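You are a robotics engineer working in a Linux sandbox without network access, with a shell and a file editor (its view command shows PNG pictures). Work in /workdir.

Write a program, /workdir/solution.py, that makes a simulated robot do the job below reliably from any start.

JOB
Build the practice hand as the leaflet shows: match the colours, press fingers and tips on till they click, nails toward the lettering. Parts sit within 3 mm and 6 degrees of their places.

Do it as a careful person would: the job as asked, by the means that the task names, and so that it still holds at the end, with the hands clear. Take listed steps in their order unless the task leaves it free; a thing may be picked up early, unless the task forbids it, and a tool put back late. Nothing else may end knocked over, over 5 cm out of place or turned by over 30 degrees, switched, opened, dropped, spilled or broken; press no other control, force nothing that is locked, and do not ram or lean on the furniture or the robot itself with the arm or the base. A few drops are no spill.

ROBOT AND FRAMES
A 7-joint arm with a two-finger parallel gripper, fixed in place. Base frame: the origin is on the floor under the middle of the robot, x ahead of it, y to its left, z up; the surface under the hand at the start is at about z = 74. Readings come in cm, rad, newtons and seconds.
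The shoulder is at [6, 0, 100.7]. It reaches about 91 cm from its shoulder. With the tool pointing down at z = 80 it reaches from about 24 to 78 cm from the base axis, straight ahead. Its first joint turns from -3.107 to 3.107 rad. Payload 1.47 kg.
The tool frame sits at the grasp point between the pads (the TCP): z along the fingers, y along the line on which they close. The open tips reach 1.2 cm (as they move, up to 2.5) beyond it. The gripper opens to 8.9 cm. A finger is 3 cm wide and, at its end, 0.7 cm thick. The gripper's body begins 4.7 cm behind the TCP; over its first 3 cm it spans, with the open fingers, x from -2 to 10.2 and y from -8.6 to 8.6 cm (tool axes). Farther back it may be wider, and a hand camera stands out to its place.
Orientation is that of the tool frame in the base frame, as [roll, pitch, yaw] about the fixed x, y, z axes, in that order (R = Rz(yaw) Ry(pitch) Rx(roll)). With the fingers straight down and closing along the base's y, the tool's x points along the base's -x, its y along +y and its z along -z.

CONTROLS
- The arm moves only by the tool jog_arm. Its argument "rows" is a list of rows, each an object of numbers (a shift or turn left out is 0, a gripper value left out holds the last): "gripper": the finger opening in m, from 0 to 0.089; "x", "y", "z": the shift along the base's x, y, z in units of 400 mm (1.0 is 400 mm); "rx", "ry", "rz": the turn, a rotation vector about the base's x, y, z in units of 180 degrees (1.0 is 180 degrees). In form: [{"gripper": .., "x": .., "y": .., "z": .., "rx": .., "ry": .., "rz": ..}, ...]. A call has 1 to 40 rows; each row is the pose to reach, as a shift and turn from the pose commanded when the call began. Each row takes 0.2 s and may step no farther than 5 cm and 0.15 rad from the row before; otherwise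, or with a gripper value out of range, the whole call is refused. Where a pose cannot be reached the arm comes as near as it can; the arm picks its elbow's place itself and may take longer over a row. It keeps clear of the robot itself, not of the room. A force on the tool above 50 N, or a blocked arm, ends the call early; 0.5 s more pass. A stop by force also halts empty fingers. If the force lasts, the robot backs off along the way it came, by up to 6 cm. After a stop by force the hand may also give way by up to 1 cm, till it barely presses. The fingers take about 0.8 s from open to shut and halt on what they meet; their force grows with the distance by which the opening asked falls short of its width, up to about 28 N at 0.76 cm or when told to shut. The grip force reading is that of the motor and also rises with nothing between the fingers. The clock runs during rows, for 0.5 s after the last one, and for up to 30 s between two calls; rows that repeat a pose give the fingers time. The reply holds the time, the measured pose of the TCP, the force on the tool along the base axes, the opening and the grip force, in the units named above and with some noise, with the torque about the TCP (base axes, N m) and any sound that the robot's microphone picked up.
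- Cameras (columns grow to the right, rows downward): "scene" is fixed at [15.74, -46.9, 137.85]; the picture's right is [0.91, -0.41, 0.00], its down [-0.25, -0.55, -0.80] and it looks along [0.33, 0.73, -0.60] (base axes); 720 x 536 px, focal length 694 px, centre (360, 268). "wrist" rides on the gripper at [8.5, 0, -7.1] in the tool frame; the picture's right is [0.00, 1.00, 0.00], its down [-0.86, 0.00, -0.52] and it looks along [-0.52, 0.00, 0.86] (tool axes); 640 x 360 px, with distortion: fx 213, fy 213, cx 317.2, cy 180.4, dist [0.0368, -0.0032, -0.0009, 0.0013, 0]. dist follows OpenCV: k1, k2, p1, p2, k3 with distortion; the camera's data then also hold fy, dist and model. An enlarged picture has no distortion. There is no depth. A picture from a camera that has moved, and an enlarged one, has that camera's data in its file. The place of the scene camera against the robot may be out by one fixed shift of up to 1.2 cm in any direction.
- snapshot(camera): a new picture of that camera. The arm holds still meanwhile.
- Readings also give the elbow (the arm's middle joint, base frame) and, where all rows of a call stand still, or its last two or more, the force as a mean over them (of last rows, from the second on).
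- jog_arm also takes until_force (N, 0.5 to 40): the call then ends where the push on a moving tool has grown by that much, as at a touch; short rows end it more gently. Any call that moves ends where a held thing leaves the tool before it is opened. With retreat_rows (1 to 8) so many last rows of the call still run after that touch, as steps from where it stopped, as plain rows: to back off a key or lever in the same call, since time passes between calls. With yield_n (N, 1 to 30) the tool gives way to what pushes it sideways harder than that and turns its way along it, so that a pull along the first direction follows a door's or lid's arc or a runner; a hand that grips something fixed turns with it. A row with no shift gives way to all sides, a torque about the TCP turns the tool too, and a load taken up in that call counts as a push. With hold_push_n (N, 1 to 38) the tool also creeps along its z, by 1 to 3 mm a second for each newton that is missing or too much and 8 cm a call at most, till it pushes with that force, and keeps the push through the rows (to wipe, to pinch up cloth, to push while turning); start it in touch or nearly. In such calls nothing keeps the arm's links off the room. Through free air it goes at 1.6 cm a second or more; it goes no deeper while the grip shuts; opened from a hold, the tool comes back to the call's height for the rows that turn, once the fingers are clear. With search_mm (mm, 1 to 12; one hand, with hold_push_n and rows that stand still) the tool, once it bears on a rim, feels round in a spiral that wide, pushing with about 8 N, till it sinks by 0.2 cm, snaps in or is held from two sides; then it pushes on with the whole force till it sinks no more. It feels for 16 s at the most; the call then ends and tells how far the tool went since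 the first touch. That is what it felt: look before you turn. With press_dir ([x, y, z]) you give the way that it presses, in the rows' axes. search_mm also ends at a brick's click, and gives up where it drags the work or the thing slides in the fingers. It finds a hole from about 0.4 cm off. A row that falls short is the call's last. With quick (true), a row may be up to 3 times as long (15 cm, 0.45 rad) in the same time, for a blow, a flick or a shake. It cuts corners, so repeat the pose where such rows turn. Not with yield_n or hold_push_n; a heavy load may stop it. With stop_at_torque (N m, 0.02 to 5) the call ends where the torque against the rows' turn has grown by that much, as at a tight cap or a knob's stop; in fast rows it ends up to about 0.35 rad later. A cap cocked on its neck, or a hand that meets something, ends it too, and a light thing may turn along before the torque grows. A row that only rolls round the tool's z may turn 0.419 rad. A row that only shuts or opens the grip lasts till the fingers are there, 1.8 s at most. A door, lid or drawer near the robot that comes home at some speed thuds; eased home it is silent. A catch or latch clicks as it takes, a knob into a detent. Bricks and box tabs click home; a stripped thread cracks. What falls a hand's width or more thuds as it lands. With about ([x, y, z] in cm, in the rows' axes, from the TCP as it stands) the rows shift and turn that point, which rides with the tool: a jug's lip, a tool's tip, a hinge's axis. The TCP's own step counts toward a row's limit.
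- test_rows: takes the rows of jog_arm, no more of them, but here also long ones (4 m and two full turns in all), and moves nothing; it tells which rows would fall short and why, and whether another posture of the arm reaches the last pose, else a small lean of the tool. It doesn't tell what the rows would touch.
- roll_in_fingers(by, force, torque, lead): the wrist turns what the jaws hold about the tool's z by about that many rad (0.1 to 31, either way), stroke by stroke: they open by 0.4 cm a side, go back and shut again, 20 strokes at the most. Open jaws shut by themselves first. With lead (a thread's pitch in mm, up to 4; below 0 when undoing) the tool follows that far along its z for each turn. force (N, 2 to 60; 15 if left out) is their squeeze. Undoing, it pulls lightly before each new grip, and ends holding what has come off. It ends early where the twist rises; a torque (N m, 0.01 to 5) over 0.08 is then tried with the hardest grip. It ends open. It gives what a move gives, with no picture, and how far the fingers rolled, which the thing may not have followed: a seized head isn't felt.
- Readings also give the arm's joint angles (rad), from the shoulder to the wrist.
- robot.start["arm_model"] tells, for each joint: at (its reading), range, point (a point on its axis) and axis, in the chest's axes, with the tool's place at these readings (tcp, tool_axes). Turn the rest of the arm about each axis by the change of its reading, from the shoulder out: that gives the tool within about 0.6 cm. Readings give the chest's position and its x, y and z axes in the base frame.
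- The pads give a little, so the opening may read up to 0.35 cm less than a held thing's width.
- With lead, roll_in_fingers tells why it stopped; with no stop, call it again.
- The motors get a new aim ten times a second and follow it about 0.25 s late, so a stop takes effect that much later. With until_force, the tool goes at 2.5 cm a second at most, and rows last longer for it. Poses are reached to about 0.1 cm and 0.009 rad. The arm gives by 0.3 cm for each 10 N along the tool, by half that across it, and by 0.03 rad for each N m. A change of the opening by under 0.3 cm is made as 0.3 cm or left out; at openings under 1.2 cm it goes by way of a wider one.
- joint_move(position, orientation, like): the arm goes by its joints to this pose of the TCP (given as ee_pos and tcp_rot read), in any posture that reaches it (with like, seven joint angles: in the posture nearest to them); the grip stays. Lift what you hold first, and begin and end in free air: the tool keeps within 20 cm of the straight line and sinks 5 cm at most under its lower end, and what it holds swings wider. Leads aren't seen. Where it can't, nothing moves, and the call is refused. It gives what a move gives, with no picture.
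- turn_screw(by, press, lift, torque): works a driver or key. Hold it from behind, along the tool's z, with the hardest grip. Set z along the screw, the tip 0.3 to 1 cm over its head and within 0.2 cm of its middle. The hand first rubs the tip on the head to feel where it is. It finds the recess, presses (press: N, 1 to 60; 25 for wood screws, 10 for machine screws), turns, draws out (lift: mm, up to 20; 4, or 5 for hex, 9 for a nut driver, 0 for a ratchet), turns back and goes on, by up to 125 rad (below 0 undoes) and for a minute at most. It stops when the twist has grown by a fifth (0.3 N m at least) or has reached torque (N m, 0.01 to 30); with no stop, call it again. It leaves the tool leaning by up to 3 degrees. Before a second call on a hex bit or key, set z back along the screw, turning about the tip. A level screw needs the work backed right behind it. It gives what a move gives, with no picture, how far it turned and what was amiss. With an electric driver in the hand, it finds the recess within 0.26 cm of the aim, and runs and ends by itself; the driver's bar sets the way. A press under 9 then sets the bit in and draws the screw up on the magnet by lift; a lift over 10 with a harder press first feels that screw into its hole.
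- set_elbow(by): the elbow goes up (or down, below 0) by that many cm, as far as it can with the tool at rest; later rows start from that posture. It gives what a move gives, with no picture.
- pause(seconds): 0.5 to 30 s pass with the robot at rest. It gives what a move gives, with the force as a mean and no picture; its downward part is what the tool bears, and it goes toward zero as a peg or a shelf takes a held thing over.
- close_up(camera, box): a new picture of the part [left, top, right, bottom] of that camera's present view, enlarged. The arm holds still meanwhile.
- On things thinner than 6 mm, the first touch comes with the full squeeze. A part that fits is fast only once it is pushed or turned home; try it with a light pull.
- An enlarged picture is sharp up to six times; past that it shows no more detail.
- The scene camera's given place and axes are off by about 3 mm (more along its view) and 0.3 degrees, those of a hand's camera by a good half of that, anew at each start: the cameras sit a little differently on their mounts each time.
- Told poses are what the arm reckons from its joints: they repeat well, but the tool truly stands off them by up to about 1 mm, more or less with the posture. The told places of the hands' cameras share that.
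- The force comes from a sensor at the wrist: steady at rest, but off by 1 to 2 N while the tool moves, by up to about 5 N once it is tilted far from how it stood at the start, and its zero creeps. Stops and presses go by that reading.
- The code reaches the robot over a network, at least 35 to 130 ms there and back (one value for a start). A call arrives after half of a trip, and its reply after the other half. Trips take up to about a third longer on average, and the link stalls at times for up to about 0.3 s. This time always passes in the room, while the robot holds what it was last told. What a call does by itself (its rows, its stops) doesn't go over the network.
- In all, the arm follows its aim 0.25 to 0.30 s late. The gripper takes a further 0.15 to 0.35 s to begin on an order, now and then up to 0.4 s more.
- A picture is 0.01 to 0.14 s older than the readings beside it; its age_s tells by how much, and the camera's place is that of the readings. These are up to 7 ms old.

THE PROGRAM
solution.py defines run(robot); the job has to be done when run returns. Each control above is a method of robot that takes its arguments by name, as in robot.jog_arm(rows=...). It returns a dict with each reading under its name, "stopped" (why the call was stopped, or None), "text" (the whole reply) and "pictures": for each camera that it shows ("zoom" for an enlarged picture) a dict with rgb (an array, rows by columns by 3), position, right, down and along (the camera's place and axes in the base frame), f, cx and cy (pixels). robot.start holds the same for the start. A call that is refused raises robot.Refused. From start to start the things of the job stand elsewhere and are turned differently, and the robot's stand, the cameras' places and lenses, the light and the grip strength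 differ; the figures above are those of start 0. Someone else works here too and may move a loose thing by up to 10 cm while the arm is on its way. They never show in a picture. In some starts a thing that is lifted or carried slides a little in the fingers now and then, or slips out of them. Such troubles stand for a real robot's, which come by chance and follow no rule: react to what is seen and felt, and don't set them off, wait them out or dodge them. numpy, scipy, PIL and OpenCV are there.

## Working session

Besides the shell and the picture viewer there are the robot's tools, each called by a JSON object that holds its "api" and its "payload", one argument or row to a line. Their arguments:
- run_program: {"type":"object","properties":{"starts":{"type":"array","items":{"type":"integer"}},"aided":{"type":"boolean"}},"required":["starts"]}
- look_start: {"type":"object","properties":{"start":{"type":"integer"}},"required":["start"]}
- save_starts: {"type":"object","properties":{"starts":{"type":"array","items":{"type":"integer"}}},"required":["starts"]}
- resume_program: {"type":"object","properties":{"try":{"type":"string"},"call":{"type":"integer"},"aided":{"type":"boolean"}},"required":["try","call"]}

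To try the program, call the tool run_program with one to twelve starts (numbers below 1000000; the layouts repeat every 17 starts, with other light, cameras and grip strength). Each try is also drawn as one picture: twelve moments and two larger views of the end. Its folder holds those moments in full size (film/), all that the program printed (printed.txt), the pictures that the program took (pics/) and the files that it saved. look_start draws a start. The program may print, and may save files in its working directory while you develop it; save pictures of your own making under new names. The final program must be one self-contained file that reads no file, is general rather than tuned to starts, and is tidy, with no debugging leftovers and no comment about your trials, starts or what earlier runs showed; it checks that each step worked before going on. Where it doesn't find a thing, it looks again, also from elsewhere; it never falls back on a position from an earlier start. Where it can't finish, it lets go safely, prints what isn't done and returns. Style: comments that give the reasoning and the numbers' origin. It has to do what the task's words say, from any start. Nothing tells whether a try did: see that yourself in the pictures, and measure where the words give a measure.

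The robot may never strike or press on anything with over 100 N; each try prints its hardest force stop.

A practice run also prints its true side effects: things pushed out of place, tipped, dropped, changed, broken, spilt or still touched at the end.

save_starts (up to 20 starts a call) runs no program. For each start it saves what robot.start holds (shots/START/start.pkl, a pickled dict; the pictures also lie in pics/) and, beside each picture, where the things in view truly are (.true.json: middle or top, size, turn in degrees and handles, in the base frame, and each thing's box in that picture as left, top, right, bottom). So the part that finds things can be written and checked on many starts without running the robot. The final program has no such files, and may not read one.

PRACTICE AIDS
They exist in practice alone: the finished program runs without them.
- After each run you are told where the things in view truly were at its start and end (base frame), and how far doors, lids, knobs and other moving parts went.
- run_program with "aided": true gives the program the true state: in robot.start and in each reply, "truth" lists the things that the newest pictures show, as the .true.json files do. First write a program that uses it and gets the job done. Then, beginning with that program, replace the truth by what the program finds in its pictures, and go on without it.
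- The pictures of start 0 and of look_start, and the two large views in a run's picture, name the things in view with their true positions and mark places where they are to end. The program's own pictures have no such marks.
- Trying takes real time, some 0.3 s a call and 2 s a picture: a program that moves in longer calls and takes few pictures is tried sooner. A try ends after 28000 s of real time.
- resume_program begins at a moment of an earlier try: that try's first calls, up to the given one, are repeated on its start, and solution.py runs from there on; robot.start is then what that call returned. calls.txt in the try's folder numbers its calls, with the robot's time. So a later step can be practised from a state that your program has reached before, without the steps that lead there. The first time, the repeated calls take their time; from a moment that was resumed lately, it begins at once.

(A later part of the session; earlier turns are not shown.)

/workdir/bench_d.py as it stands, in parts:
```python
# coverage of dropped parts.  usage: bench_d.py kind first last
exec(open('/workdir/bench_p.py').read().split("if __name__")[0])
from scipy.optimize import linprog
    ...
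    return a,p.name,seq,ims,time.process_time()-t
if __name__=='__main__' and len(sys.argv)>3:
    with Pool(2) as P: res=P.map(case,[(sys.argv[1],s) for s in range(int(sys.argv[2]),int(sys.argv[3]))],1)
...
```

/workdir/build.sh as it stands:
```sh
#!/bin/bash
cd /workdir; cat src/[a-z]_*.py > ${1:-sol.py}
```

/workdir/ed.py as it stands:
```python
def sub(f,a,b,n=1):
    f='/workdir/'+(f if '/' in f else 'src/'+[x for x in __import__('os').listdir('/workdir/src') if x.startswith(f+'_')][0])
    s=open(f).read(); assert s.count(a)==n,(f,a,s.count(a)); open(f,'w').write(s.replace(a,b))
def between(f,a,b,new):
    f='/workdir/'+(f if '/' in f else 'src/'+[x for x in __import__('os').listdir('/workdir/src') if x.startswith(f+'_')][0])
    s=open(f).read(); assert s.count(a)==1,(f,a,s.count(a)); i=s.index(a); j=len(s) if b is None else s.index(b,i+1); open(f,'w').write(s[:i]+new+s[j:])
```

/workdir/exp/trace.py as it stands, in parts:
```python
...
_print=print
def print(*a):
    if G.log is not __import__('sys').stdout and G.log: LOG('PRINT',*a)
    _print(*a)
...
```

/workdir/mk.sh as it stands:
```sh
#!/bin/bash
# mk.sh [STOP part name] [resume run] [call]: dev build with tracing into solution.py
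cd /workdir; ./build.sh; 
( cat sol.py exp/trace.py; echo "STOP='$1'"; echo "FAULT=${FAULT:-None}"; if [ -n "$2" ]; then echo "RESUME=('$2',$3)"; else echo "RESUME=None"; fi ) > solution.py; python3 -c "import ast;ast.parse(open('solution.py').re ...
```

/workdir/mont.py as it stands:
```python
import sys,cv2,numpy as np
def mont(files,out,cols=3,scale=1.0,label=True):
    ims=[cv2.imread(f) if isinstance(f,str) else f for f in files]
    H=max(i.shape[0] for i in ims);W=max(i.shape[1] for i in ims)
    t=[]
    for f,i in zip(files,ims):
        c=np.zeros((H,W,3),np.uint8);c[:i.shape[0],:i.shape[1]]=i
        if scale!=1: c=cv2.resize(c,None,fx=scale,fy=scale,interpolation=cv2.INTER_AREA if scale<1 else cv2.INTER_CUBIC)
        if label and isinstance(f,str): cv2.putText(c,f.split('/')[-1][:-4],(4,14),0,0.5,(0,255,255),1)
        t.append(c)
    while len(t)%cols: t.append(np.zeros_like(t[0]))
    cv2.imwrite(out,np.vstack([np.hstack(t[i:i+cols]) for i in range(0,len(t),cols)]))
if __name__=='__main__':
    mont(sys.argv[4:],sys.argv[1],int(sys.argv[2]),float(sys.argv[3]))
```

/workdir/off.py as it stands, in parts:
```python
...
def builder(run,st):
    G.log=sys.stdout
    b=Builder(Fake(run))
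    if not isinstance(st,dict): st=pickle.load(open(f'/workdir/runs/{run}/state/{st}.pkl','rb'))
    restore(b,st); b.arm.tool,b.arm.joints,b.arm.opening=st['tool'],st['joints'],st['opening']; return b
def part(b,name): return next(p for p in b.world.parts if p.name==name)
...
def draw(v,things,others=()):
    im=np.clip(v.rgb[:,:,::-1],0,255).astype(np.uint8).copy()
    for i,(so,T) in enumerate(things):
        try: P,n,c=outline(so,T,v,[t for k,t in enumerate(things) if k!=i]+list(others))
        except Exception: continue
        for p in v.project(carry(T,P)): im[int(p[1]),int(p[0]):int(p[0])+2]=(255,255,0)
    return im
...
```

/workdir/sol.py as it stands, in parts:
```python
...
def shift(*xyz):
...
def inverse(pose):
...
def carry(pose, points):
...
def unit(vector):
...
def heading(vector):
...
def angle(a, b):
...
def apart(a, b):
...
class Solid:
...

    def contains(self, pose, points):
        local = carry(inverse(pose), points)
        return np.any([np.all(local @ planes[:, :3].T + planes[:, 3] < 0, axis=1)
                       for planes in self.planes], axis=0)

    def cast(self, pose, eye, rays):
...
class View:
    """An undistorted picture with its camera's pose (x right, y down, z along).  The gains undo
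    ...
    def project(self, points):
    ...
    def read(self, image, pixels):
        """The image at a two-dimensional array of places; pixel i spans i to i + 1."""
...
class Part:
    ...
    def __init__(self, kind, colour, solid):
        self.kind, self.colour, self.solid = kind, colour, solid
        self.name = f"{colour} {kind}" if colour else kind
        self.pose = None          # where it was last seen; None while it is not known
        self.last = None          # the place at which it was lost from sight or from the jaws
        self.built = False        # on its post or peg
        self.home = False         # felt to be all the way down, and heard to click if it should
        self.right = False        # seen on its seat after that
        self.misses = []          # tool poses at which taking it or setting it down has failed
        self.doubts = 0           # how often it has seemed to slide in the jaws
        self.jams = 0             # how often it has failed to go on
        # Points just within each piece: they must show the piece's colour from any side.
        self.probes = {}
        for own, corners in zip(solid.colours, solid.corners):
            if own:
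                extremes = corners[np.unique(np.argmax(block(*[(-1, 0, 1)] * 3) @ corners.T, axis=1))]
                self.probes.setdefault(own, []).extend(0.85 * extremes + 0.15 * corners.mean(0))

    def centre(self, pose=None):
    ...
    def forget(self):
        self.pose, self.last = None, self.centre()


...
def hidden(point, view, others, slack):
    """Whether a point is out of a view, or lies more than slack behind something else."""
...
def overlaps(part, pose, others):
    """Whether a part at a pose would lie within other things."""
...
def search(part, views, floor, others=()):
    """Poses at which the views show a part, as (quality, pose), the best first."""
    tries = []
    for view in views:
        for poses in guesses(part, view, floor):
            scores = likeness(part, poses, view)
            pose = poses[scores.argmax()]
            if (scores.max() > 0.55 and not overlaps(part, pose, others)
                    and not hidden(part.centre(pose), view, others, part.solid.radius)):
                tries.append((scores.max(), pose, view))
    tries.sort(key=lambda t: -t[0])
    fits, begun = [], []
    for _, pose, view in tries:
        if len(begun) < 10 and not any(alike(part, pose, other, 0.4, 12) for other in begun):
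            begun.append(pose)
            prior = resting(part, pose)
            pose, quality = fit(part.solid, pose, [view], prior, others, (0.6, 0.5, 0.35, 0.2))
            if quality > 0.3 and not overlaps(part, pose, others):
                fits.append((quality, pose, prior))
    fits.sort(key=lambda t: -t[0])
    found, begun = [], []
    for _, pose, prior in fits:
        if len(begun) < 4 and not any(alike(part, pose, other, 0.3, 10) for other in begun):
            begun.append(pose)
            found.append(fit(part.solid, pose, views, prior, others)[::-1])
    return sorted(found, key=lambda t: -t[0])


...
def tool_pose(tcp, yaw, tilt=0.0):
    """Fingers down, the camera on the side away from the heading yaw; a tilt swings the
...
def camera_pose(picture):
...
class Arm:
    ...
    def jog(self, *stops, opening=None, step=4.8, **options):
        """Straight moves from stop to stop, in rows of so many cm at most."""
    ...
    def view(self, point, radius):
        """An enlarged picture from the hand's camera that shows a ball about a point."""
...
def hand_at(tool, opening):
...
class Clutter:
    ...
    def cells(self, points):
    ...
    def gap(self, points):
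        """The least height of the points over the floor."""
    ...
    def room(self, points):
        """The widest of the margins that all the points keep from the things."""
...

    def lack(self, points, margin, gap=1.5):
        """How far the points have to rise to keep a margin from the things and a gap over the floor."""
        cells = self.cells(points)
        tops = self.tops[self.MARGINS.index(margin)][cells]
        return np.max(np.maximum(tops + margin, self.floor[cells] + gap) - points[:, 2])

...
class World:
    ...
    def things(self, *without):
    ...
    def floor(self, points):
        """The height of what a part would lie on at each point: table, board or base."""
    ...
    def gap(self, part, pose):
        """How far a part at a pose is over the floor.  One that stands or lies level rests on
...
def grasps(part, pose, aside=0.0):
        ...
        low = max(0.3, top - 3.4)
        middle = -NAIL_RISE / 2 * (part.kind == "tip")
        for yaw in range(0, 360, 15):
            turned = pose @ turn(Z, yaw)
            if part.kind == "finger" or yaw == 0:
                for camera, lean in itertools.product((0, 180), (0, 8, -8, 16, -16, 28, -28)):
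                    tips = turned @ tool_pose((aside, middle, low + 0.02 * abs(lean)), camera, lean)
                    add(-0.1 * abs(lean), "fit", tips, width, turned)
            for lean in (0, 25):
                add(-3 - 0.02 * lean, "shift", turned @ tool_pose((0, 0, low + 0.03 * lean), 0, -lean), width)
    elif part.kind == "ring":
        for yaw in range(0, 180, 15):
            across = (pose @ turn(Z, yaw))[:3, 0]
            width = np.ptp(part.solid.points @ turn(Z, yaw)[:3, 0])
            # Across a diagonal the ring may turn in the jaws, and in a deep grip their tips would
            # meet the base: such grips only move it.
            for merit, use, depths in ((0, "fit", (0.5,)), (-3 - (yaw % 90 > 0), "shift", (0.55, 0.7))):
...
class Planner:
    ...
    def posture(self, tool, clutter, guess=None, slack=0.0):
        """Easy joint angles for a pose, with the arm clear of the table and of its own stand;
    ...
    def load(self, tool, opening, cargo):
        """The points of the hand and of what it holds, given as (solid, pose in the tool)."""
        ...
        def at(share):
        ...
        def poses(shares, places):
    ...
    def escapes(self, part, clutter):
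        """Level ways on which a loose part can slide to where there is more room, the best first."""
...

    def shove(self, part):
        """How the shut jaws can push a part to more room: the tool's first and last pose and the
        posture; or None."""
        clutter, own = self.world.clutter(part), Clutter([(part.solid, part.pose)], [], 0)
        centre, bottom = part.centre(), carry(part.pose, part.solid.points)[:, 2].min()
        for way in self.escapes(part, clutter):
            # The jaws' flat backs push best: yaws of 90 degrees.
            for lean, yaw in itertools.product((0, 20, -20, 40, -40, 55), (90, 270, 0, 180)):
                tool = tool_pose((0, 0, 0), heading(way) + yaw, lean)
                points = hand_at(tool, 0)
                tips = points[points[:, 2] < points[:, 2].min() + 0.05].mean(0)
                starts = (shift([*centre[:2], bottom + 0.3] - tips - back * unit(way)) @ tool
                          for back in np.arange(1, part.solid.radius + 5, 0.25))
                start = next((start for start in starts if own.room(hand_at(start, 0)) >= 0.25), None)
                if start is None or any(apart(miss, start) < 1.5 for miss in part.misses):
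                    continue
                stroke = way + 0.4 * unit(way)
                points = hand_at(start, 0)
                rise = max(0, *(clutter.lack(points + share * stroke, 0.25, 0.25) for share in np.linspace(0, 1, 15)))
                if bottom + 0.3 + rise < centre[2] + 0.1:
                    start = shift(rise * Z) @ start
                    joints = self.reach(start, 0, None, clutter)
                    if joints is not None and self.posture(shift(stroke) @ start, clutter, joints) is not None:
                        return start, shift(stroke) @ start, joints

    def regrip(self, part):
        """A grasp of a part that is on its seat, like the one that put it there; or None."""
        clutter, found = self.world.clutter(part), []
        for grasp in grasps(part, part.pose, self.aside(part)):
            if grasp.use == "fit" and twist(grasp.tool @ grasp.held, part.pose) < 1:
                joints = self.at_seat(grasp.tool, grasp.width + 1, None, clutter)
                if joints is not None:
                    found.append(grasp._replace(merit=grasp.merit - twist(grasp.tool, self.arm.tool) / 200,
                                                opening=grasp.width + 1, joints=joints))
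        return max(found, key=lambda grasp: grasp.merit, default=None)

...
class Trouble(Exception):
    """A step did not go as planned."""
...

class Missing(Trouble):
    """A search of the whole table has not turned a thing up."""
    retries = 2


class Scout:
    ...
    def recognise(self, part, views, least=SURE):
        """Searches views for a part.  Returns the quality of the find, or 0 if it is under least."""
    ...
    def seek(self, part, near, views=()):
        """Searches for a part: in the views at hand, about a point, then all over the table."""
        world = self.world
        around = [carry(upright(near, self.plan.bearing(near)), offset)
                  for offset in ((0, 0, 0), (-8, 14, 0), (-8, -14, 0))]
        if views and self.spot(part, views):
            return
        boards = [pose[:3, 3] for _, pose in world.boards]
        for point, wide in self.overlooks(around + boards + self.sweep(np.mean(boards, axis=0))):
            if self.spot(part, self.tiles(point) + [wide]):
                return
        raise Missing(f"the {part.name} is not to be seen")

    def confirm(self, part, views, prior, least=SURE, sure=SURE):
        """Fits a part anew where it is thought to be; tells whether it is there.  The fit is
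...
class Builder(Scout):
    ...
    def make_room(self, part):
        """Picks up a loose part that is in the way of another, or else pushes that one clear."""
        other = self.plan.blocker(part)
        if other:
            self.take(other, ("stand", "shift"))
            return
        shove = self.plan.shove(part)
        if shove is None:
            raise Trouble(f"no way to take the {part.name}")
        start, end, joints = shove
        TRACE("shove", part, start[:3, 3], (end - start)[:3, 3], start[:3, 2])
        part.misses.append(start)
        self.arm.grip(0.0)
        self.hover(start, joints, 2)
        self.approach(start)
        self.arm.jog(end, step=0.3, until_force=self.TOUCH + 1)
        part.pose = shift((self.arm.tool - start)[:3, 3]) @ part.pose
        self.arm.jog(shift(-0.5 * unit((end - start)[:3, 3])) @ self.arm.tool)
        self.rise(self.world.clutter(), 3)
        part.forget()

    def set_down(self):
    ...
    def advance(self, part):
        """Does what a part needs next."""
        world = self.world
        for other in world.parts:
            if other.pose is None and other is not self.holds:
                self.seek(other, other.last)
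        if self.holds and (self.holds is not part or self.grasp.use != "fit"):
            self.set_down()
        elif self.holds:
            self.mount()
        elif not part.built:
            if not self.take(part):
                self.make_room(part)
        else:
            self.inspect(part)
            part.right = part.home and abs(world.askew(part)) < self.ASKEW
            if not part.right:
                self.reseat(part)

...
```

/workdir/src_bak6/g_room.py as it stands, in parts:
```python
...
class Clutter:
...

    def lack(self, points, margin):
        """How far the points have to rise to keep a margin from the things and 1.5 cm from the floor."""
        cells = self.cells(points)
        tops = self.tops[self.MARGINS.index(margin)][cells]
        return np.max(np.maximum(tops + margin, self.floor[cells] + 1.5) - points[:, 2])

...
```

{"api": "run_program", "payload": {
  "starts": [221,223,228,231],
  "aided": true
}}

```text
start 221: the program ran to its end; ended at 511 s after 515 calls; force stops 0; side effects: none; picture: runs/035_start221/film.png
truly, at the start (base frame, cm): hand base middle [44.6, 25.9, 76.7], turned -130.0 degrees; wrist ring middle [55.6, 42.6, 75.5], turned 13.0 degrees; plastic palm middle [54.2, 54.1, 79.8], turned -83.0 degrees; plastic thumb middle [52.5, 1.3, 75.8], turned -45.0 degrees; red nailed fingertip middle [48.2, -0.4, 75.7], turned 47.0 degrees; orange pegged finger middle [39.0, 1.1, 75.7], turned 152.0 degrees; orange nailed fingertip middle [49.1, -5.4, 75.6], turned -12.0 degrees; green pegged finger middle [54.8, 7.4, 75.7], turned -150.0 degrees; green nailed fingertip middle [50.5, -11.1, 74.9], turned 48.0 degrees; blue pegged finger middle [55.8, -3.0, 77.7], turned -90.0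 degrees; blue nailed fingertip middle [42.8, 11.9, 75.6], turned 88.0 degrees; purple pegged finger middle [50.8, 6.0, 76.7], turned -90.0 degrees; purple nailed fingertip middle [55.1, -13.2, 74.7], turned 38.0 degrees; parts board middle [48.0, 3.0, 74.8], turned -90.0 degrees
truly, at the end (base frame, cm): hand base middle [44.6, 25.9, 76.7], turned -130.0 degrees; wrist ring middle [44.6, 25.8, 76.5], turned 50.0 degrees; plastic palm middle [45.5, 26.9, 82.2], turned -131.0 degrees; plastic thumb middle [48.7, 30.6, 84.5], turned 127.0 degrees; red nailed fingertip middle [47.1, 23.0, 77.6], turned -167.0 degrees; orange pegged finger middle [39.0, 1.1, 75.7], turned 152.0 degrees; orange nailed fingertip middle [49.2, -5.4, 75.7], turned -11.0 degrees; green pegged finger middle [54.8, 7.4, 75.7], turned -150.0 degrees; green nailed fingertip middle [50.5, -11.1, 74.9], turned 48.0 degrees; blue pegged finger middle [55.8, -3.0, 77.7], turned -90.0 degrees; blue nailed fingertip middle [42.8, 11.9, 75.7], turned 90.0 degrees; purple pegged finger middle [50.8, 6.0, 76.7], turned -90.0 degrees; purple nailed fingertip middle [55.1, -13.2, 74.7], turned 38.0 degrees
Trying again: the ring has slid in the jaws
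Trying again: the red tip has slipped from the jaws
Trying again: the red tip is not to be seen
Trying again: the red tip is not to be seen
Giving up: the red tip is not to be seen
Not done: red tip, orange finger, green finger, blue finger, purple finger, orange tip, green tip, blue tip, purple tip

start 223: the program ran to its end; ended at 561 s after 576 calls; force stops 0; side effects: none; picture: runs/035_start223/film.png
truly, at the start (base frame, cm): hand base middle [49.6, 19.7, 76.7], turned -35.0 degrees; wrist ring middle [45.6, 51.0, 75.5], turned -29.0 degrees; plastic palm middle [50.1, 37.9, 79.8], turned 167.0 degrees; plastic thumb middle [47.3, 1.6, 75.8], turned -68.0 degrees; red nailed fingertip middle [40.8, 1.0, 76.6], turned -90.0 degrees; orange pegged finger middle [45.0, -17.2, 74.9], turned 73.0 degrees; orange nailed fingertip middle [51.9, -3.5, 75.6], turned -39.0 degrees; green pegged finger middle [40.4, 5.2, 75.7], turned -156.0 degrees; green nailed fingertip middle [37.3, -3.2, 75.6], turned -65.0 degrees; blue pegged finger middle [52.2, -7.6, 75.7], turned -62.0 degrees; blue nailed fingertip middle [52.0, 4.9, 75.6], turned -24.0 degrees; purple pegged finger middle [56.1, -14.3, 74.8], turned -53.0 degrees; purple nailed fingertip middle [45.6, -10.1, 75.5], turned -88.0 degrees; parts board middle [47.6, 42.4, 75.2], turned -91.0 degrees; practice hand leaflet middle [75.5, 21.7, 87.3], turned -89.0 degrees; parts board middle [48.0, -2.0, 74.8], turned -90.0 degrees
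truly, at the end (base frame, cm): hand base middle [49.6, 19.7, 76.7], turned -35.0 degrees; wrist ring middle [49.7, 19.7, 76.5], turned 145.0 degrees; plastic palm middle [48.6, 20.4, 82.2], turned -35.0 degrees; plastic thumb middle [44.6, 23.2, 84.5], turned 46.0 degrees; red nailed fingertip middle [15.5, 11.3, 5.6], turned -152.0 degrees; orange pegged finger middle [45.0, -17.2, 74.9], turned 73.0 degrees; orange nailed fingertip middle [51.9, -3.6, 75.7], turned -38.0 degrees; green pegged finger middle [40.4, 5.2, 75.7], turned -155.0 degrees; green nailed fingertip middle [37.4, -3.2, 75.7], turned -63.0 degrees; blue pegged finger middle [52.2, -7.6, 75.7], turned -64.0 degrees; blue nailed fingertip middle [52.1, 4.9, 75.7], turned -23.0 degrees; purple pegged finger middle [56.1, -14.3, 74.8], turned -53.0 degrees; purple nailed fingertip middle [45.6, -10.2, 75.6], turned -87.0 degrees
Trying again: the red tip has slipped from the jaws
Trying again: the red tip is not on its seat
Trying again: the red tip is not to be seen
Trying again: the red tip is not to be seen
Giving up: the red tip is not to be seen
Not done: red tip, orange finger, green finger, blue finger, purple finger, orange tip, green tip, blue tip, purple tip

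start 228: the program ran to its end; ended at 1781 s after 1623 calls; force stops 0; side effects: none; picture: runs/035_start228/film.png
truly, at the start (base frame, cm): hand base middle [18.9, 54.6, 76.7], turned -130.0 degrees; wrist ring middle [2.0, 65.0, 75.5], turned 128.0 degrees; plastic palm middle [13.2, 70.3, 79.8], turned -67.0 degrees; plastic thumb middle [52.1, 33.7, 75.0], turned 59.0 degrees; red nailed fingertip middle [47.5, 30.2, 74.9], turned 93.0 degrees; orange pegged finger middle [29.8, 36.2, 75.7], turned -39.0 degrees; orange nailed fingertip middle [31.3, 28.7, 75.6], turned 80.0 degrees; green pegged finger middle [21.7, 42.7, 75.3], turned -105.0 degrees; green nailed fingertip middle [36.2, 22.4, 74.8], turned -48.0 degrees; blue pegged finger middle [40.9, 35.2, 75.7], turned -62.0 degrees; blue nailed fingertip middle [29.2, 41.9, 76.6], turned -45.0 degrees; purple pegged finger middle [36.1, 45.7, 75.6], turned 142.0 degrees; purple nailed fingertip middle [25.0, 35.5, 75.5], turned -134.0 degrees; parts board middle [35.4, 39.6, 74.8], turned -45.0 degrees
truly, at the end (base frame, cm): hand base middle [18.9, 54.6, 76.7], turned -130.0 degrees; wrist ring middle [18.9, 54.7, 76.5], turned 50.0 degrees; plastic palm middle [19.8, 55.7, 82.2], turned -131.0 degrees; plastic thumb middle [23.0, 59.3, 84.5], turned 152.0 degrees; red nailed fingertip middle [22.9, 59.3, 86.8], turned -130.0 degrees; orange pegged finger middle [21.1, 57.1, 88.9], turned 150.0 degrees; orange nailed fingertip middle [21.1, 57.2, 92.2], turned -129.0 degrees; green pegged finger middle [19.6, 55.5, 89.5], turned -32.0 degrees; green nailed fingertip middle [19.6, 55.5, 93.4], turned -129.0 degrees; blue pegged finger middle [18.2, 53.8, 89.1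], turned -148.0 degrees; blue nailed fingertip middle [18.2, 53.8, 92.7], turned -130.0 degrees; purple pegged finger middle [16.8, 52.1, 88.2], turned -65.0 degrees; purple nailed fingertip middle [16.7, 52.2, 90.8], turned -128.0 degrees; practice hand leaflet middle [38.9, 75.4, 87.3], turned -44.0 degrees; parts board middle [5.4, 70.8, 75.2], turned -52.0 degrees
Trying again: the red finger has slipped from the jaws
Trying again: the red finger is not on its seat
Trying again: the orange finger has slipped from the jaws
Trying again: the green finger has slipped from the jaws
Trying again: the green finger has slipped from the jaws
Trying again: the green finger is not on its seat
Trying again: the purple finger has slipped from the jaws
Trying again: the green tip has slipped from the jaws
Trying again: the green tip is not on its seat
Trying again: the green tip has slipped from the jaws
Trying again: the green tip is not on its seat
Trying again: the blue tip has slipped from the jaws
Trying again: the blue tip is not on its seat
Trying again: the blue tip has slipped from the jaws
Trying again: the blue tip is not on its seat
Trying again: the purple tip has slipped from the jaws
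The hand is built.

start 231: the program ran to its end; ended at 354 s after 403 calls; force stops 0; side effects: none; picture: runs/035_start231/film.png
truly, at the start (base frame, cm): hand base middle [49.0, 26.0, 76.7], turned -17.0 degrees; wrist ring middle [41.5, 40.4, 75.5], turned 145.0 degrees; plastic palm middle [44.3, 53.2, 79.8], turned 87.0 degrees; plastic thumb middle [45.0, -0.8, 75.8], turned -57.0 degrees; red nailed fingertip middle [57.0, -10.9, 74.9], turned 12.0 degrees; orange pegged finger middle [50.6, 2.4, 75.9], turned 96.0 degrees; orange nailed fingertip middle [44.7, -8.1, 74.9], turned -120.0 degrees; green pegged finger middle [45.6, 14.3, 74.9], turned -86.0 degrees; green nailed fingertip middle [51.3, -9.7, 74.8], turned 147.0 degrees; blue pegged finger middle [53.1, -5.7, 75.7], turned -107.0 degrees; blue nailed fingertip middle [35.9, 6.7, 75.6], turned -17.0 degrees; purple pegged finger middle [55.9, 0.2, 75.6], turned -128.0 degrees; purple nailed fingertip middle [37.2, -2.2, 75.5], turned 138.0 degrees; parts board middle [48.0, 3.0, 74.8], turned -90.0 degrees; parts board middle [44.4, 46.9, 75.2], turned -93.0 degrees; practice hand leaflet middle [75.6, 33.0, 87.3], turned -99.0 degrees
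truly, at the end (base frame, cm): hand base middle [49.0, 26.0, 76.7], turned -17.0 degrees; wrist ring middle [49.0, 26.0, 76.5], turned 163.0 degrees; plastic palm middle [47.7, 26.4, 82.2], turned -17.0 degrees; plastic thumb middle [43.3, 23.7, 77.4], turned -99.0 degrees; red nailed fingertip middle [57.0, -10.9, 74.9], turned 12.0 degrees; orange pegged finger middle [50.6, 2.4, 75.9], turned 96.0 degrees; orange nailed fingertip middle [44.7, -8.1, 74.9], turned -120.0 degrees; green pegged finger middle [45.6, 14.3, 74.9], turned -86.0 degrees; green nailed fingertip middle [51.3, -9.7, 74.8], turned 147.0 degrees; blue pegged finger middle [53.1, -5.7, 75.7], turned -107.0 degrees; blue nailed fingertip middle [35.9, 6.7, 75.6], turned -17.0 degrees; purple pegged finger middle [55.9, 0.2, 75.6], turned -128.0 degrees; purple nailed fingertip middle [37.2, -2.2, 75.5], turned 138.0 degrees
Trying again: the red finger has slipped from the jaws
Trying again: the red finger is not on its seat
Trying again: the red finger is not to be seen
Trying again: the red finger is not to be seen
Giving up: the red finger is not to be seen
Not done: red finger, red tip, orange finger, green finger, blue finger, purple finger, orange tip, green tip, blue tip, purple tip
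```

```bash
cd /workdir; for s in 221 223 228 231; do echo == $s; grep -E "FAULT|recognise .* at \[|PRINT|shove" runs/035_start$s/log.txt | awk '$1>45' | cut -c1-150 | awk '/recognise/{n++; if(n>5) next} /FAULT/{n=0} {print}'; done
```

```text
== 221
66 t74 PRINT Trying again: the ring has slid in the jaws
284 t334 FAULT red tip fit row 4 of 9 True [-3.5 1.4 17.1]
285 t335 PRINT Trying again: the red tip has slipped from the jaws
364 t394 PRINT Trying again: the red tip is not to be seen
439 t451 PRINT Trying again: the red tip is not to be seen
514 t508 PRINT Giving up: the red tip is not to be seen
515 t511 PRINT Not done: red tip, orange finger, green finger, blue finger, purple finger, orange tip, green tip, blue tip, purple tip
== 223
47 t49 recognise orange tip [0.88, 0.54, 0.31] T(0) d[-0.11 0.10 -0.24] tilt 91/92 yaw -47/-39 at [15.7 -17.3 1.7]
47 t49 recognise purple tip [0.71, 0.71, 0.68, 0.29] T(0) d[0.04 0.12 -0.01] tilt 89/92 yaw -77/-88 at [14.7 -26.3 1.8]
50 t52 recognise purple tip [0.97, 0.91] T(0) d[-0.03 0.11 -0.51] tilt 90/92 yaw -80/-88 at [14.6 -26.3 1.3]
332 t377 FAULT red tip fit row 7 of 8 True [-6.2 -0.1 17.1]
333 t378 FAULT red tip fit row 4 of 8 False [-6.2 -0.1 17.1]
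334 t379 PRINT Trying again: the red tip has slipped from the jaws
350 t398 PRINT Trying again: the red tip is not on its seat
425 t450 PRINT Trying again: the red tip is not to be seen
500 t505 PRINT Trying again: the red tip is not to be seen
575 t559 PRINT Giving up: the red tip is not to be seen
576 t561 PRINT Not done: red tip, orange finger, green finger, blue finger, purple finger, orange tip, green tip, blue tip, purple tip
== 228
159 t173 FAULT red finger fit row 7 of 10 True [-6.1 -0.1 14.9]
160 t174 PRINT Trying again: the red finger has slipped from the jaws
175 t192 PRINT Trying again: the red finger is not on its seat
183 t196 recognise red finger [0.9] T(0) d[-0.01 -0.10 -0.55] tilt 89/94 yaw 74/1 at [-14.4 10.1 0.6]
363 t404 FAULT orange finger fit row 4 of 9 True [-3.0 1.4 18.7]
364 t406 FAULT orange finger fit row 5 of 8 False [-3.0 1.4 18.7]
365 t406 PRINT Trying again: the orange finger has slipped from the jaws
375 t413 recognise orange finger [0.93, 0.33] T(0) d[-0.10 -0.08 0.05] tilt 92/91 yaw -111/-113 at [-2.7 8.7 1.0]
464 t517 PRINT Trying again: the green finger has slipped from the jaws
475 t528 recognise green finger [0.97, 0.47] T(0) d[-0.20 -0.07 -0.86] tilt 90/91 yaw 62/-118 at [6.7 23.7 0.8]
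526 t587 FAULT green finger fit row 7 of 9 True [-1.1 0.1 22.0]
527 t589 FAULT green finger fit row 6 of 8 False [-1.1 0.1 22.0]
528 t590 PRINT Trying again: the green finger has slipped from the jaws
543 t608 PRINT Trying again: the green finger is not on its seat
551 t612 recognise green finger [0.98] T(0) d[0.09 -0.14 -0.68] tilt 82/78 yaw -140/-144 at [-5.4 12.9 0.9]
738 t838 FAULT purple finger fit row 4 of 8 True [2.7 5.2 19.9]
739 t840 FAULT purple finger fit row 4 of 10 False [2.7 5.2 19.9]
740 t840 PRINT Trying again: the purple finger has slipped from the jaws
750 t846 recognise purple finger [0.88, 0.51] T(0) d[-0.12 -0.09 -0.30] tilt 92/93 yaw -49/129 at [-15.8 7.5 0.6]
990 t1111 FAULT green tip fit row 0 of 5 False [-1.1 -0.2 22.9]
991 t1112 PRINT Trying again: the green tip has slipped from the jaws
1008 t1132 PRINT Trying again: the green tip is not on its seat
1016 t1136 recognise green tip [0.83, 0.58, 0.49, 0.46] T(0) d[0.11 -0.28 -0.65] tilt 94/90 yaw -139/-137 at [1.6 13.8 1.1]
1097 t1224 FAULT green tip fit row 2 of 5 False [-1.1 0.0 20.8]
1098 t1225 PRINT Trying again: the green tip has slipped from the jaws
1114 t1244 PRINT Trying again: the green tip is not on its seat
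1122 t1248 recognise green tip [0.65, 0.52, 0.34, 0.33] T(0) d[-0.04 -0.11 -0.30] tilt 87/91 yaw 115/127 at [-15.4 9.0 0.6]
1125 t1252 recognise green tip [0.94, 0.76] T(0) d[-0.15 -0.12 -0.21] tilt 91/91 yaw 127/127 at [-15.3 8.9 0.7]
1241 t1380 FAULT blue tip fit row 5 of 8 True [1.1 -0.1 24.2]
1242 t1381 PRINT Trying again: the blue tip has slipped from the jaws
1257 t1399 PRINT Trying again: the blue tip is not on its seat
1265 t1402 recognise blue tip [0.88, 0.66, 0.51] T(0) d[-0.09 0.04 0.23] tilt 88/90 yaw -150/-143 at [3.7 38.4 1.1]
1315 t1458 FAULT blue tip fit row 6 of 8 True [1.1 0.0 24.2]
1316 t1459 PRINT Trying again: the blue tip has slipped from the jaws
1332 t1478 PRINT Trying again: the blue tip is not on its seat
1340 t1482 recognise blue tip [0.86, 0.69, 0.38] T(0) d[0.18 -0.21 -0.66] tilt 87/91 yaw 156/177 at [1.3 15.1 1.1]
1379 t1524 recognise blue tip [0.94, 0.94, 0.65, 0.56] T(0) d[-0.04 0.08 -0.14] tilt 73/71 yaw -164/-165 at [1.4 32.8 1.3]
1487 t1649 FAULT purple tip fit row 6 of 12 True [4.5 3.8 22.3]
1488 t1651 PRINT Trying again: the purple tip has slipped from the jaws
1498 t1658 recognise purple tip [0.75] T(0) d[-0.10 -0.18 -0.29] tilt 0/0 yaw 151/143 at [6.9 6.5 1.5]
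1501 t1662 recognise purple tip [0.5] T(0) d[-0.13 -0.13 -0.68] tilt 0/0 yaw 129/143 at [6.9 6.4 1.1]
1509 t1668 recognise purple tip [0.86, 0.83] T(0) d[0.86 0.13 -1.30] tilt 109/0 yaw 107/143 at [6.0 7.0 0.5]
1520 t1677 recognise purple tip [0.92, 0.46, 0.42, 0.26] T(0) d[-0.12 -0.01 0.02] tilt 0/0 yaw 143/143 at [6.8 6.4 1.8]
1623 t1781 PRINT The hand is built.
== 231
160 t178 FAULT red finger fit row 5 of 9 True [-6.1 -0.0 16.8]
161 t180 PRINT Trying again: the red finger has slipped from the jaws
176 t198 PRINT Trying again: the red finger is not on its seat
252 t249 PRINT Trying again: the red finger is not to be seen
327 t300 PRINT Trying again: the red finger is not to be seen
402 t351 PRINT Giving up: the red finger is not to be seen
403 t354 PRINT Not done: red finger, red tip, orange finger, green finger, blue finger, purple finger, orange tip, green tip, blue tip, purple tip
```

```bash
cd /workdir; grep -E "recognise" runs/035_start221/log.txt | awk '$1>280' | head -5 | cut -c1-150; ls runs/035_start221/pics | sed -n '1,3p;$p'; ls runs/035_start221/pics | wc -l; sed -n '286,300p' runs/035_start221/calls.txt | cut -c1-160; ls runs/035_start221/state | tr '\n' ' '; ls runs/035_start231/state | tr '\n' ' '; df -h /workdir | tail -1
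```

```text
295 t342 recognise red tip []  at 
302 t346 recognise red tip []  at 
310 t351 recognise red tip []  at 
317 t354 recognise red tip []  at 
324 t359 recognise red tip []  at 
000_scene.json
000_scene.png
000_wrist.json
558_zoom.png
506
286 336.2 s jog_arm
287 337.5 s jog_arm
288 339.6 s jog_arm
289 341.2 s jog_arm
290 342.3 s pause
291 342.4 s close_up
292 342.5 s close_up
293 342.6 s close_up
294 342.7 s close_up
295 342.8 s close_up
296 344.7 s jog_arm
297 345.9 s pause
298 345.9 s close_up
299 346.1 s close_up
300 346.2 s close_up
0.pkl 101.pkl 104.pkl 124.pkl 133.pkl 136.pkl 158.pkl 166.pkl 186.pkl 194.pkl 215.pkl 229.pkl 232.pkl 254.pkl 262.pkl 282.pkl 285.pkl 364.pkl 43.pkl 439.pkl 62.pkl 66.pkl 73.pkl 92.pkl 0.pkl 106.pkl 109.pkl 130.pkl 138.pkl 158.pkl 161.pkl 176.pkl 252.pkl 327.pkl 44.pkl 63.pkl 72.pkl 75.pkl 95.pkl /dev/vda        252G  7.2G   74G   9% /
```

```bash
cd /workdir; cat >> off.py <<'E'
def pic_views(run,first,last,b):
    import json
    out=[]
    for n in range(first,last+1):
        f=f'/workdir/runs/{run}/pics/{n:03d}_zoom'
        if os.path.exists(f+'.png'):
            j=json.load(open(f+'.json')); j['rgb']=cv2.imread(f+'.png')[:,:,::-1]
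            out.append(View(j,camera_pose(j),b.arm.gains))
    return out
E
cat > /tmp/e.py <<'E'
from ed import *
sub('d','''            pose = poses[scores.argmax()]
            if (scores.max() > 0.55 and not overlaps(part, pose, others)
                    and not hidden(part.centre(pose), view, others, part.solid.radius)):
                tries.append((scores.max(), pose, view))
''','''            if scores.max() < 0.55:
                continue
            # It may have fallen onto the base, or onto the ring or the lying palm.
            sight = part.centre(poses[scores.argmax()]) - view.eye
            for pose in (shift(rise * sight / sight[2]) @ poses[scores.argmax()] for rise in (0, 1.3, 2.8)):
                if not (overlaps(part, pose, others) or hidden(part.centre(pose), view, others, part.solid.radius)):
                    tries.append((scores.max(), pose, view))
                    break
''')
E
./x /tmp/e.py; ./build.sh; ls runs/035_start221/pics | grep -E "^(28|29|30|31)[0-9]_zoom.png" | tr '\n' ' '; cat > /tmp/a.py <<'E'
exec(open('/workdir/off.py').read())
ims=[]
for run,st,name,sets in (('035_start221',364,'red tip',[(291,295),(298,302),(306,310)]),('035_start231',252,'red finger',[(179,183),(186,190),(194,198)])):
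    b=builder(run,st); p=part(b,name)
    for a,z in sets:
        vs=pic_views(run,a,z,b); p.pose=None
        print(len(vs),b.recognise(p,vs,0.35), p.pose is not None and (p.centre(),angle(p.pose[:3,2],Z)))
        c=[47.1,23.0,77.6] if st==364 else [43.3,23.7,77.4]
        v=max(vs[:4],key=lambda v:np.min(np.minimum(v.project(c),v.size-v.project(c))))
        x,y=np.clip(v.project(c),100,v.size-100).astype(int)
        ims.append(cv2.resize(draw(v,[(p.solid,p.pose)] if p.pose is not None else [],b.world.things(p))[y-100:y+100,x-100:x+100],None,fx=2,fy=2))
cv2.imwrite('/workdir/view/a.png',np.vstack([np.hstack(ims[:3]),np.hstack(ims[3:])]))
E
./x /tmp/a.py
```

```text
282_zoom.png 288_zoom.png 293_zoom.png 301_zoom.png 302_zoom.png 306_zoom.png 307_zoom.png 308_zoom.png 312_zoom.png 318_zoom.png 0 t0 recognise red tip [0.45]  at [29.3 18.8 2.2]
1 0.4479468711800333 (array([40.04, -8.09, 75.13]), np.float64(90.9062689433959))
0 t0 recognise red tip []  at 
2 0.0 False
0 t0 recognise red tip [0.87, 0.87]  at [30.1 20.5 2.2]
3 0.8740564103026119 (array([ 40.85, -10.32,  75.87]), np.float64(0.12882026650151424))
0 t0 recognise red finger [0.78]  at [7.4 -43.7 3.6]
1 0.7800550026993491 (array([ 43.32, -17.98,  77.55]), np.float64(0.032283865486650194))
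0 t0 recognise red finger []  at 
1 0.0 False
0 t0 recognise red finger [0.98, 0.88]  at [-4.7 -3.9 3.6]
2 0.9803001041847703 (array([43.44, 23.45, 77.24]), np.float64(0.05468976902663898))
```

View /workdir/view/a.png

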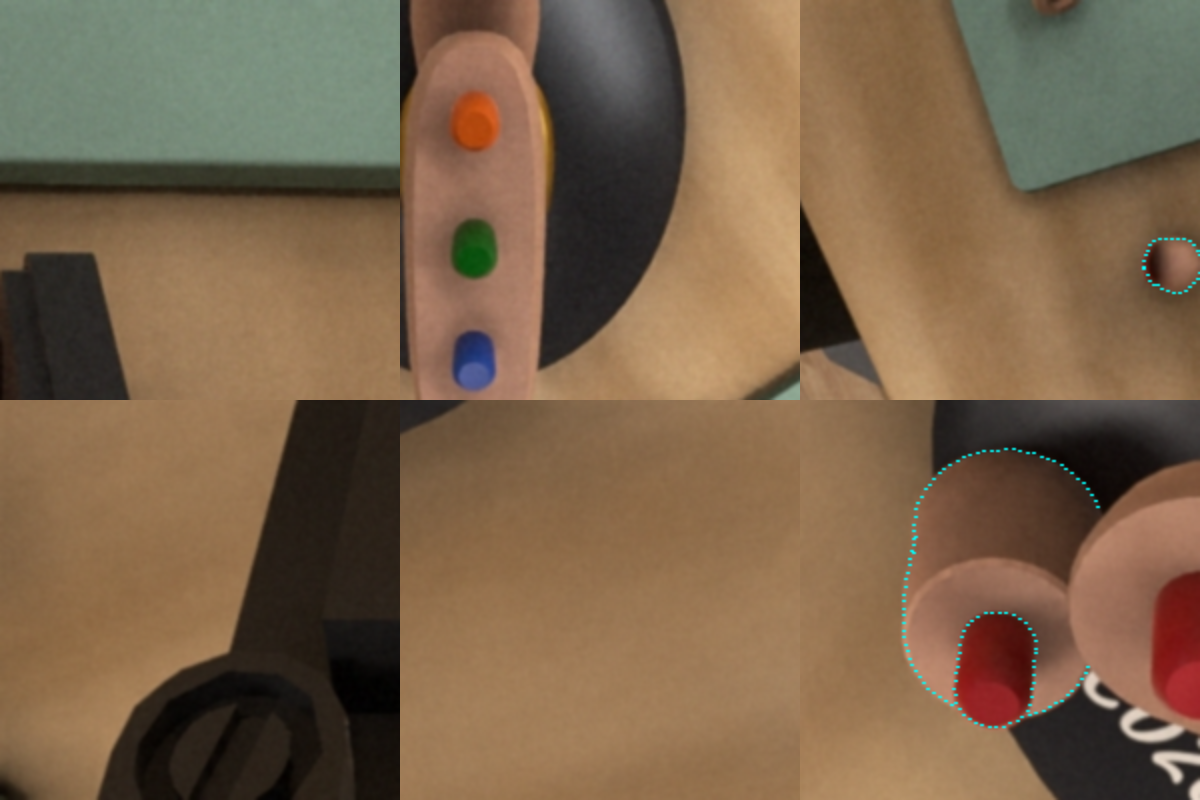

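```bash
cd /workdir; cat > /tmp/a.py <<'E'
import glob,re,pickle,numpy as np
rows=[]
runs=sorted(glob.glob('/workdir/runs/02[7-9]_*')+glob.glob('/workdir/runs/03[0-4]_*'))
for r in runs:
    try: L=open(r+'/log.txt').read().split('\n')
    except: continue
    if any('FAULT' in l for l in L): continue
    st=sorted(glob.glob(r+'/state/*.pkl'),key=lambda f:int(f.split('/')[-1][:-4]))
    if len(st)<3: continue
    base=pickle.load(open(st[2],'rb'))['parts'][0]['pose']
    n=0
    for i,l in enumerate(L):
        if 'PRINT' in l and ('slipped' in l or 'left the tool' in l):
            j=next(x for x in L[i::-1] if '  . ' in x and 'F [' in x); p=np.array(re.search(r'\[([-\d. ]+)\] F',j).group(1).split(),float)
            rows.append((r.split('/')[-1],l.split('the ',1)[1][:14],np.linalg.norm(p[:2]-base[:2,3]),p[2]-76.4))
for r in rows: print('%s %s d %.0f h %.0f'%r)
print(len(rows),len(runs))
E
python3 /tmp/a.py
```

```text
028_start13 held thing lef d 39 h 13
031_start177 held thing lef d 8 h 11
031_start177 held thing lef d 5 h 31
031_start177 held thing lef d 38 h 2
032_start180 held thing lef d 7 h 14
032_start180 held thing lef d 19 h 11
032_start181 held thing lef d 10 h 17
034_start204 ring has slipp d 1 h 7
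034_start204 green tip has  d 15 h 9
034_start207 green finger h d 13 h 3
034_start207 green tip has  d 18 h 11
034_start208 purple tip has d 22 h 4
034_start209 green tip has  d 37 h 2
034_start209 blue tip has s d 15 h 2
034_start209 purple tip has d 16 h 8
034_start210 ring has slipp d 18 h 3
034_start210 palm has slipp d 7 h 15
034_start211 red finger has d 45 h 2
18 31
```

```bash
cd /workdir; cat > /tmp/e.py <<'E'
from ed import *
sub('b','''    def contains(self, pose, points):
        local = carry(inverse(pose), points)
        return np.any([np.all(local @ planes[:, :3].T + planes[:, 3] < 0, axis=1)
                       for planes in self.planes], axis=0)
''','''    def contains(self, pose, points, margin=0.0):
        local, within = carry(inverse(pose), points), np.zeros(len(points), bool)
        for planes, (centre, radius) in zip(self.planes, self.balls):
            near = np.linalg.norm(local - centre, axis=1) < radius + margin
            within[near] |= np.all(local[near] @ planes[:, :3].T + planes[:, 3] < margin, axis=1)
        return within
''')
between('h','''    def shove(self, part):''','''    def regrip(self, part):''','''    def shove(self, part):
        """How the shut jaws can push a part to more room: the tool's first and last pose and the
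        posture; or None.  They come down where that is free, and may pass under an overhang."""
        world, centre = self.world, part.centre()
        clutter, everything = world.clutter(part), world.clutter()
        low = np.append(centre[:2], carry(part.pose, part.solid.points)[:, 2].min() + 0.3)
        # The jaws' flat backs push best, and they face the way at yaws of 90 degrees.
        attitudes = list(itertools.product((0, 20, -20, 40, -40, 55), (90, 270, 0, 180, 45, 135, 225, 315)))
        for way, (lean, yaw) in itertools.product(self.escapes(part, clutter), attitudes):
            tool = tool_pose((0, 0, 0), heading(way) + yaw, lean)
            points = hand_at(tool, 0)
            tool = shift(low - points[points[:, 2] < points[:, 2].min() + 0.05].mean(0)) @ tool
            points = hand_at(tool, 0)
            tips = points[points[:, 2] < centre[2] + 1]
            reach = np.arange(-part.solid.radius - 6, -1, 0.5)[:, None] * unit(way)
            touch = next((at for at in reach if part.solid.contains(part.pose, tips + at).any()), reach[-1])
            for start in (touch - back * unit(way) for back in (1, 2, 3, 5)):
                track = np.linspace(start, touch + way, 20)[:, None]
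                rise = max(0, 0.3 + np.max(world.floor(tips + track) - tips[:, 2])) * Z
                if low[2] + rise[2] < centre[2] + 0.1 and everything.room(points + start + rise) >= 0.25:
                    break
            else:
                continue
            first, last = (shift(at[0] + rise) @ tool for at in track[[0, -1]])
            swept = np.vstack(points[points[:, 2] < world.level + 27] + track + rise)
            if any(apart(miss, first) < 1.5 for miss in part.misses) or clutter.gap(swept) < 0.2:
                continue
            swept = swept[swept[:, 2] < clutter.tops[1][clutter.cells(swept)] + 0.25]
            if not any(solid.contains(pose, swept, 0.2).any() for solid, pose in world.things(part)):
                joints = self.reach(first, 0, None, everything)
                if joints is not None and self.posture(last, clutter, joints) is not None:
                    return first, last, joints

''')
sub('g','''    def lack(self, points, margin, gap=1.5):
        """How far the points have to rise to keep a margin from the things and a gap over the floor."""''','''    def lack(self, points, margin):
        """How far the points have to rise to keep a margin from the things and 1.5 cm from the floor."""''')
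sub('g','self.floor[cells] + gap)','self.floor[cells] + 1.5)')
sub('h','for lean in (0, 25):','for lean in (0, 25, 45):')
sub('j','''        self.arm.jog(end, step=0.3, until_force=self.TOUCH + 1)
        part.pose = shift((self.arm.tool - start)[:3, 3]) @ part.pose
        self.arm.jog(shift(-0.5 * unit((end - start)[:3, 3])) @ self.arm.tool)
        self.rise(self.world.clutter(), 3)
        part.forget()
''','''        self.arm.jog(end, step=0.3, until_force=self.TOUCH + 1)
        part.forget()
        self.arm.jog(start, step=1.0)
''')
sub('j','''            if other.pose is None and other is not self.holds:
                self.seek(other, other.last)
''','''            if other.pose is None and other is not self.holds and (other is part or not other.covered):
                self.seek(other, other.last)
''')
sub('i','''        raise Missing(f"the {part.name} is not to be seen")

    def confirm''','''        part.covered = True
        raise Missing(f"the {part.name} is not to be seen")

    def confirm''')
sub('d','''        self.built = False        # on its post or peg
''','''        self.covered = False      # a search has failed: it may lie under another till its turn comes
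        self.built = False        # on its post or peg
''')
sub('d','''        self.pose, self.last = None, self.centre()
''','''        self.pose, self.last, self.covered = None, self.centre(), False
''')
E
./x /tmp/e.py; ./mk.sh ""; cat > /tmp/a.py <<'E'
import sys; sys.argv=['x']
exec(open('/workdir/bench_d.py').read().split("if __name__=='__main__' and")[0].replace('''.split("if __name__")[0])''','''.split("if __"+"name__")[0])'''))
with Pool(2) as P: res=P.map(case,[('small',s) for s in (13,18,20,31,64,72,75,82,86,6,93,36,79,97)],1)
ims=[]
for a,name,seq,im,t in res:
    _print(a[1],name,seq,'%.0fs'%t)
    for i in im[:2]: cv2.putText(i,'%d %s'%(a[1],seq[-1]),(3,14),0,0.5,(255,255,255),1); ims.append(i)
while len(ims)%6: ims.append(np.zeros((260,260,3),np.uint8))
cv2.imwrite('/workdir/view/a.png',np.vstack([np.hstack(ims[i:i+6]) for i in range(0,min(len(ims),24),6)]))
E
time timeout 570 python3 -c "exec(open('/tmp/a.py').read())"
```

```text
13 red tip ['push8/40', 'shift2.1'] 30s
18 blue tip ['push12/55', 'stand1.9'] 26s
20 blue tip ['push12/55', 'stand1.9'] 46s
31 blue tip ['push3/40', 'push11/55', 'stand1.9'] 136s
64 blue tip ['NONE'] 129s
72 green tip ['NONE'] 68s
75 blue tip ['push3/40', 'push11/55', 'shift1.9'] 93s
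82 purple finger ['NONE'] 90s
86 green tip ['push13/55', 'stand1.9'] 36s
6 purple finger ['push5/55', 'shift1.7'] 33s
93 blue tip ['push11/55', 'shift1.9'] 22s
36 green finger ['push11/40', 'shift1.9'] 72s
79 red tip ['push11/55', 'stand2.1'] 49s
97 red finger ['push11/20', 'shift2.1'] 32s
real	7m24.665s
user	14m27.935s
sys	0m0.902s
```

```bash
cd /workdir; cat > /tmp/e.py <<'E'
from ed import *
sub('i','''class Missing(Trouble):
    """A search of the whole table has not turned a thing up."""''','''class Stuck(Trouble):
    """A full search, for a thing or for a way to get at it, has found nothing."""''')
import re
for f in ('i_scout','j_build'):
    f='/workdir/src/%s.py'%f; s=open(f).read().replace('raise Missing','raise Stuck').replace('raise Trouble(f"no way to take','raise Stuck(f"no way to take'); open(f,'w').write(s)
E
./x /tmp/e.py; ./mk.sh "orange finger" 035_start221 285
```

```text
(no output)
```

{"api": "resume_program", "payload": {
  "try": "035_start221",
  "call": 285,
  "aided": true
}}

```text
start 221: the program ran to its end; ended at 418 s after 70 calls; force stops 0; side effects: none; picture: runs/036_start221/film.png
truly, at the start (base frame, cm): hand base middle [44.6, 25.9, 76.7], turned -130.0 degrees; wrist ring middle [55.6, 42.6, 75.5], turned 13.0 degrees; plastic palm middle [54.2, 54.1, 79.8], turned -83.0 degrees; plastic thumb middle [52.5, 1.3, 75.8], turned -45.0 degrees; red nailed fingertip middle [48.2, -0.4, 75.7], turned 47.0 degrees; orange pegged finger middle [39.0, 1.1, 75.7], turned 152.0 degrees; orange nailed fingertip middle [49.1, -5.4, 75.6], turned -12.0 degrees; green pegged finger middle [54.8, 7.4, 75.7], turned -150.0 degrees; green nailed fingertip middle [50.5, -11.1, 74.9], turned 48.0 degrees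; blue pegged finger middle [55.8, -3.0, 77.7], turned -90.0 degrees; blue nailed fingertip middle [42.8, 11.9, 75.6], turned 88.0 degrees; purple pegged finger middle [50.8, 6.0, 76.7], turned -90.0 degrees; purple nailed fingertip middle [55.1, -13.2, 74.7], turned 38.0 degrees; parts board middle [48.0, 3.0, 74.8], turned -90.0 degrees
truly, at the end (base frame, cm): hand base middle [44.6, 25.9, 76.7], turned -130.0 degrees; wrist ring middle [44.6, 25.8, 76.5], turned 49.0 degrees; plastic palm middle [45.5, 26.9, 82.2], turned -131.0 degrees; plastic thumb middle [48.7, 30.5, 84.5], turned 127.0 degrees; red nailed fingertip middle [48.7, 30.6, 86.8], turned -130.0 degrees; orange pegged finger middle [39.0, 1.1, 75.7], turned 152.0 degrees; orange nailed fingertip middle [49.2, -5.4, 75.7], turned -11.0 degrees; green pegged finger middle [54.8, 7.4, 75.7], turned -150.0 degrees; green nailed fingertip middle [50.5, -11.1, 74.9], turned 48.0 degrees; blue pegged finger middle [55.8, -3.0, 77.7], turned -90.0 degrees; blue nailed fingertip middle [42.8, 11.9, 75.7], turned 90.0 degrees; purple pegged finger middle [50.8, 6.0, 76.7], turned -90.0 degrees; purple nailed fingertip middle [55.1, -13.2, 74.7], turned 38.0 degrees; parts board middle [48.0, 47.5, 75.2], turned -90.0 degrees; practice hand leaflet middle [74.7, 16.5, 87.3], turned -83.0 degrees; parts board middle [48.0, 3.0, 74.8], turned -90.0 degrees
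```

```bash
cd /workdir; grep -E "recognise|grasp|shove|PRINT|seated|END|Error" runs/036_start221/log.txt | cut -c1-160; ./mk.sh "red tip" 035_start231 161
```

```text
295 t343 recognise red tip [0.82, 0.42] T(0) d[-0.05 -0.32 -1.06] tilt 0/0 yaw -169/-167 at [0.8 3.9 2.6]
300 t348 grasp red tip shift merit -3.95 lean 25 camz -0.42 w 2.12 open 3.32 q [0.4 0.4 -0.0 2.1 0.5 0.9 0.8]
304 t354 grasp red tip shift merit -3.92 lean 25 camz -0.42 w 2.12 open 3.32 q [0.4 0.4 -0.0 2.1 0.5 0.9 0.8]
328 t386 grasp red tip fit merit -0.03 lean 0 camz 0.00 w 2.12 open 3.32 q [0.4 0.5 -0.0 2.0 0.0 0.6 0.5]
332 t390 grasp red tip fit merit -0.02 lean 0 camz 0.00 w 2.12 open 3.32 q [0.4 0.5 -0.0 2.0 0.0 0.6 0.4]
354 t418 seated red tip [0.03 0.07 0.00] [0.3 -0.0 -0.0] T(0) d[-0.08 -0.07 -0.00] tilt 0/0 yaw -130/-130
354 t418 END cpu 4
```

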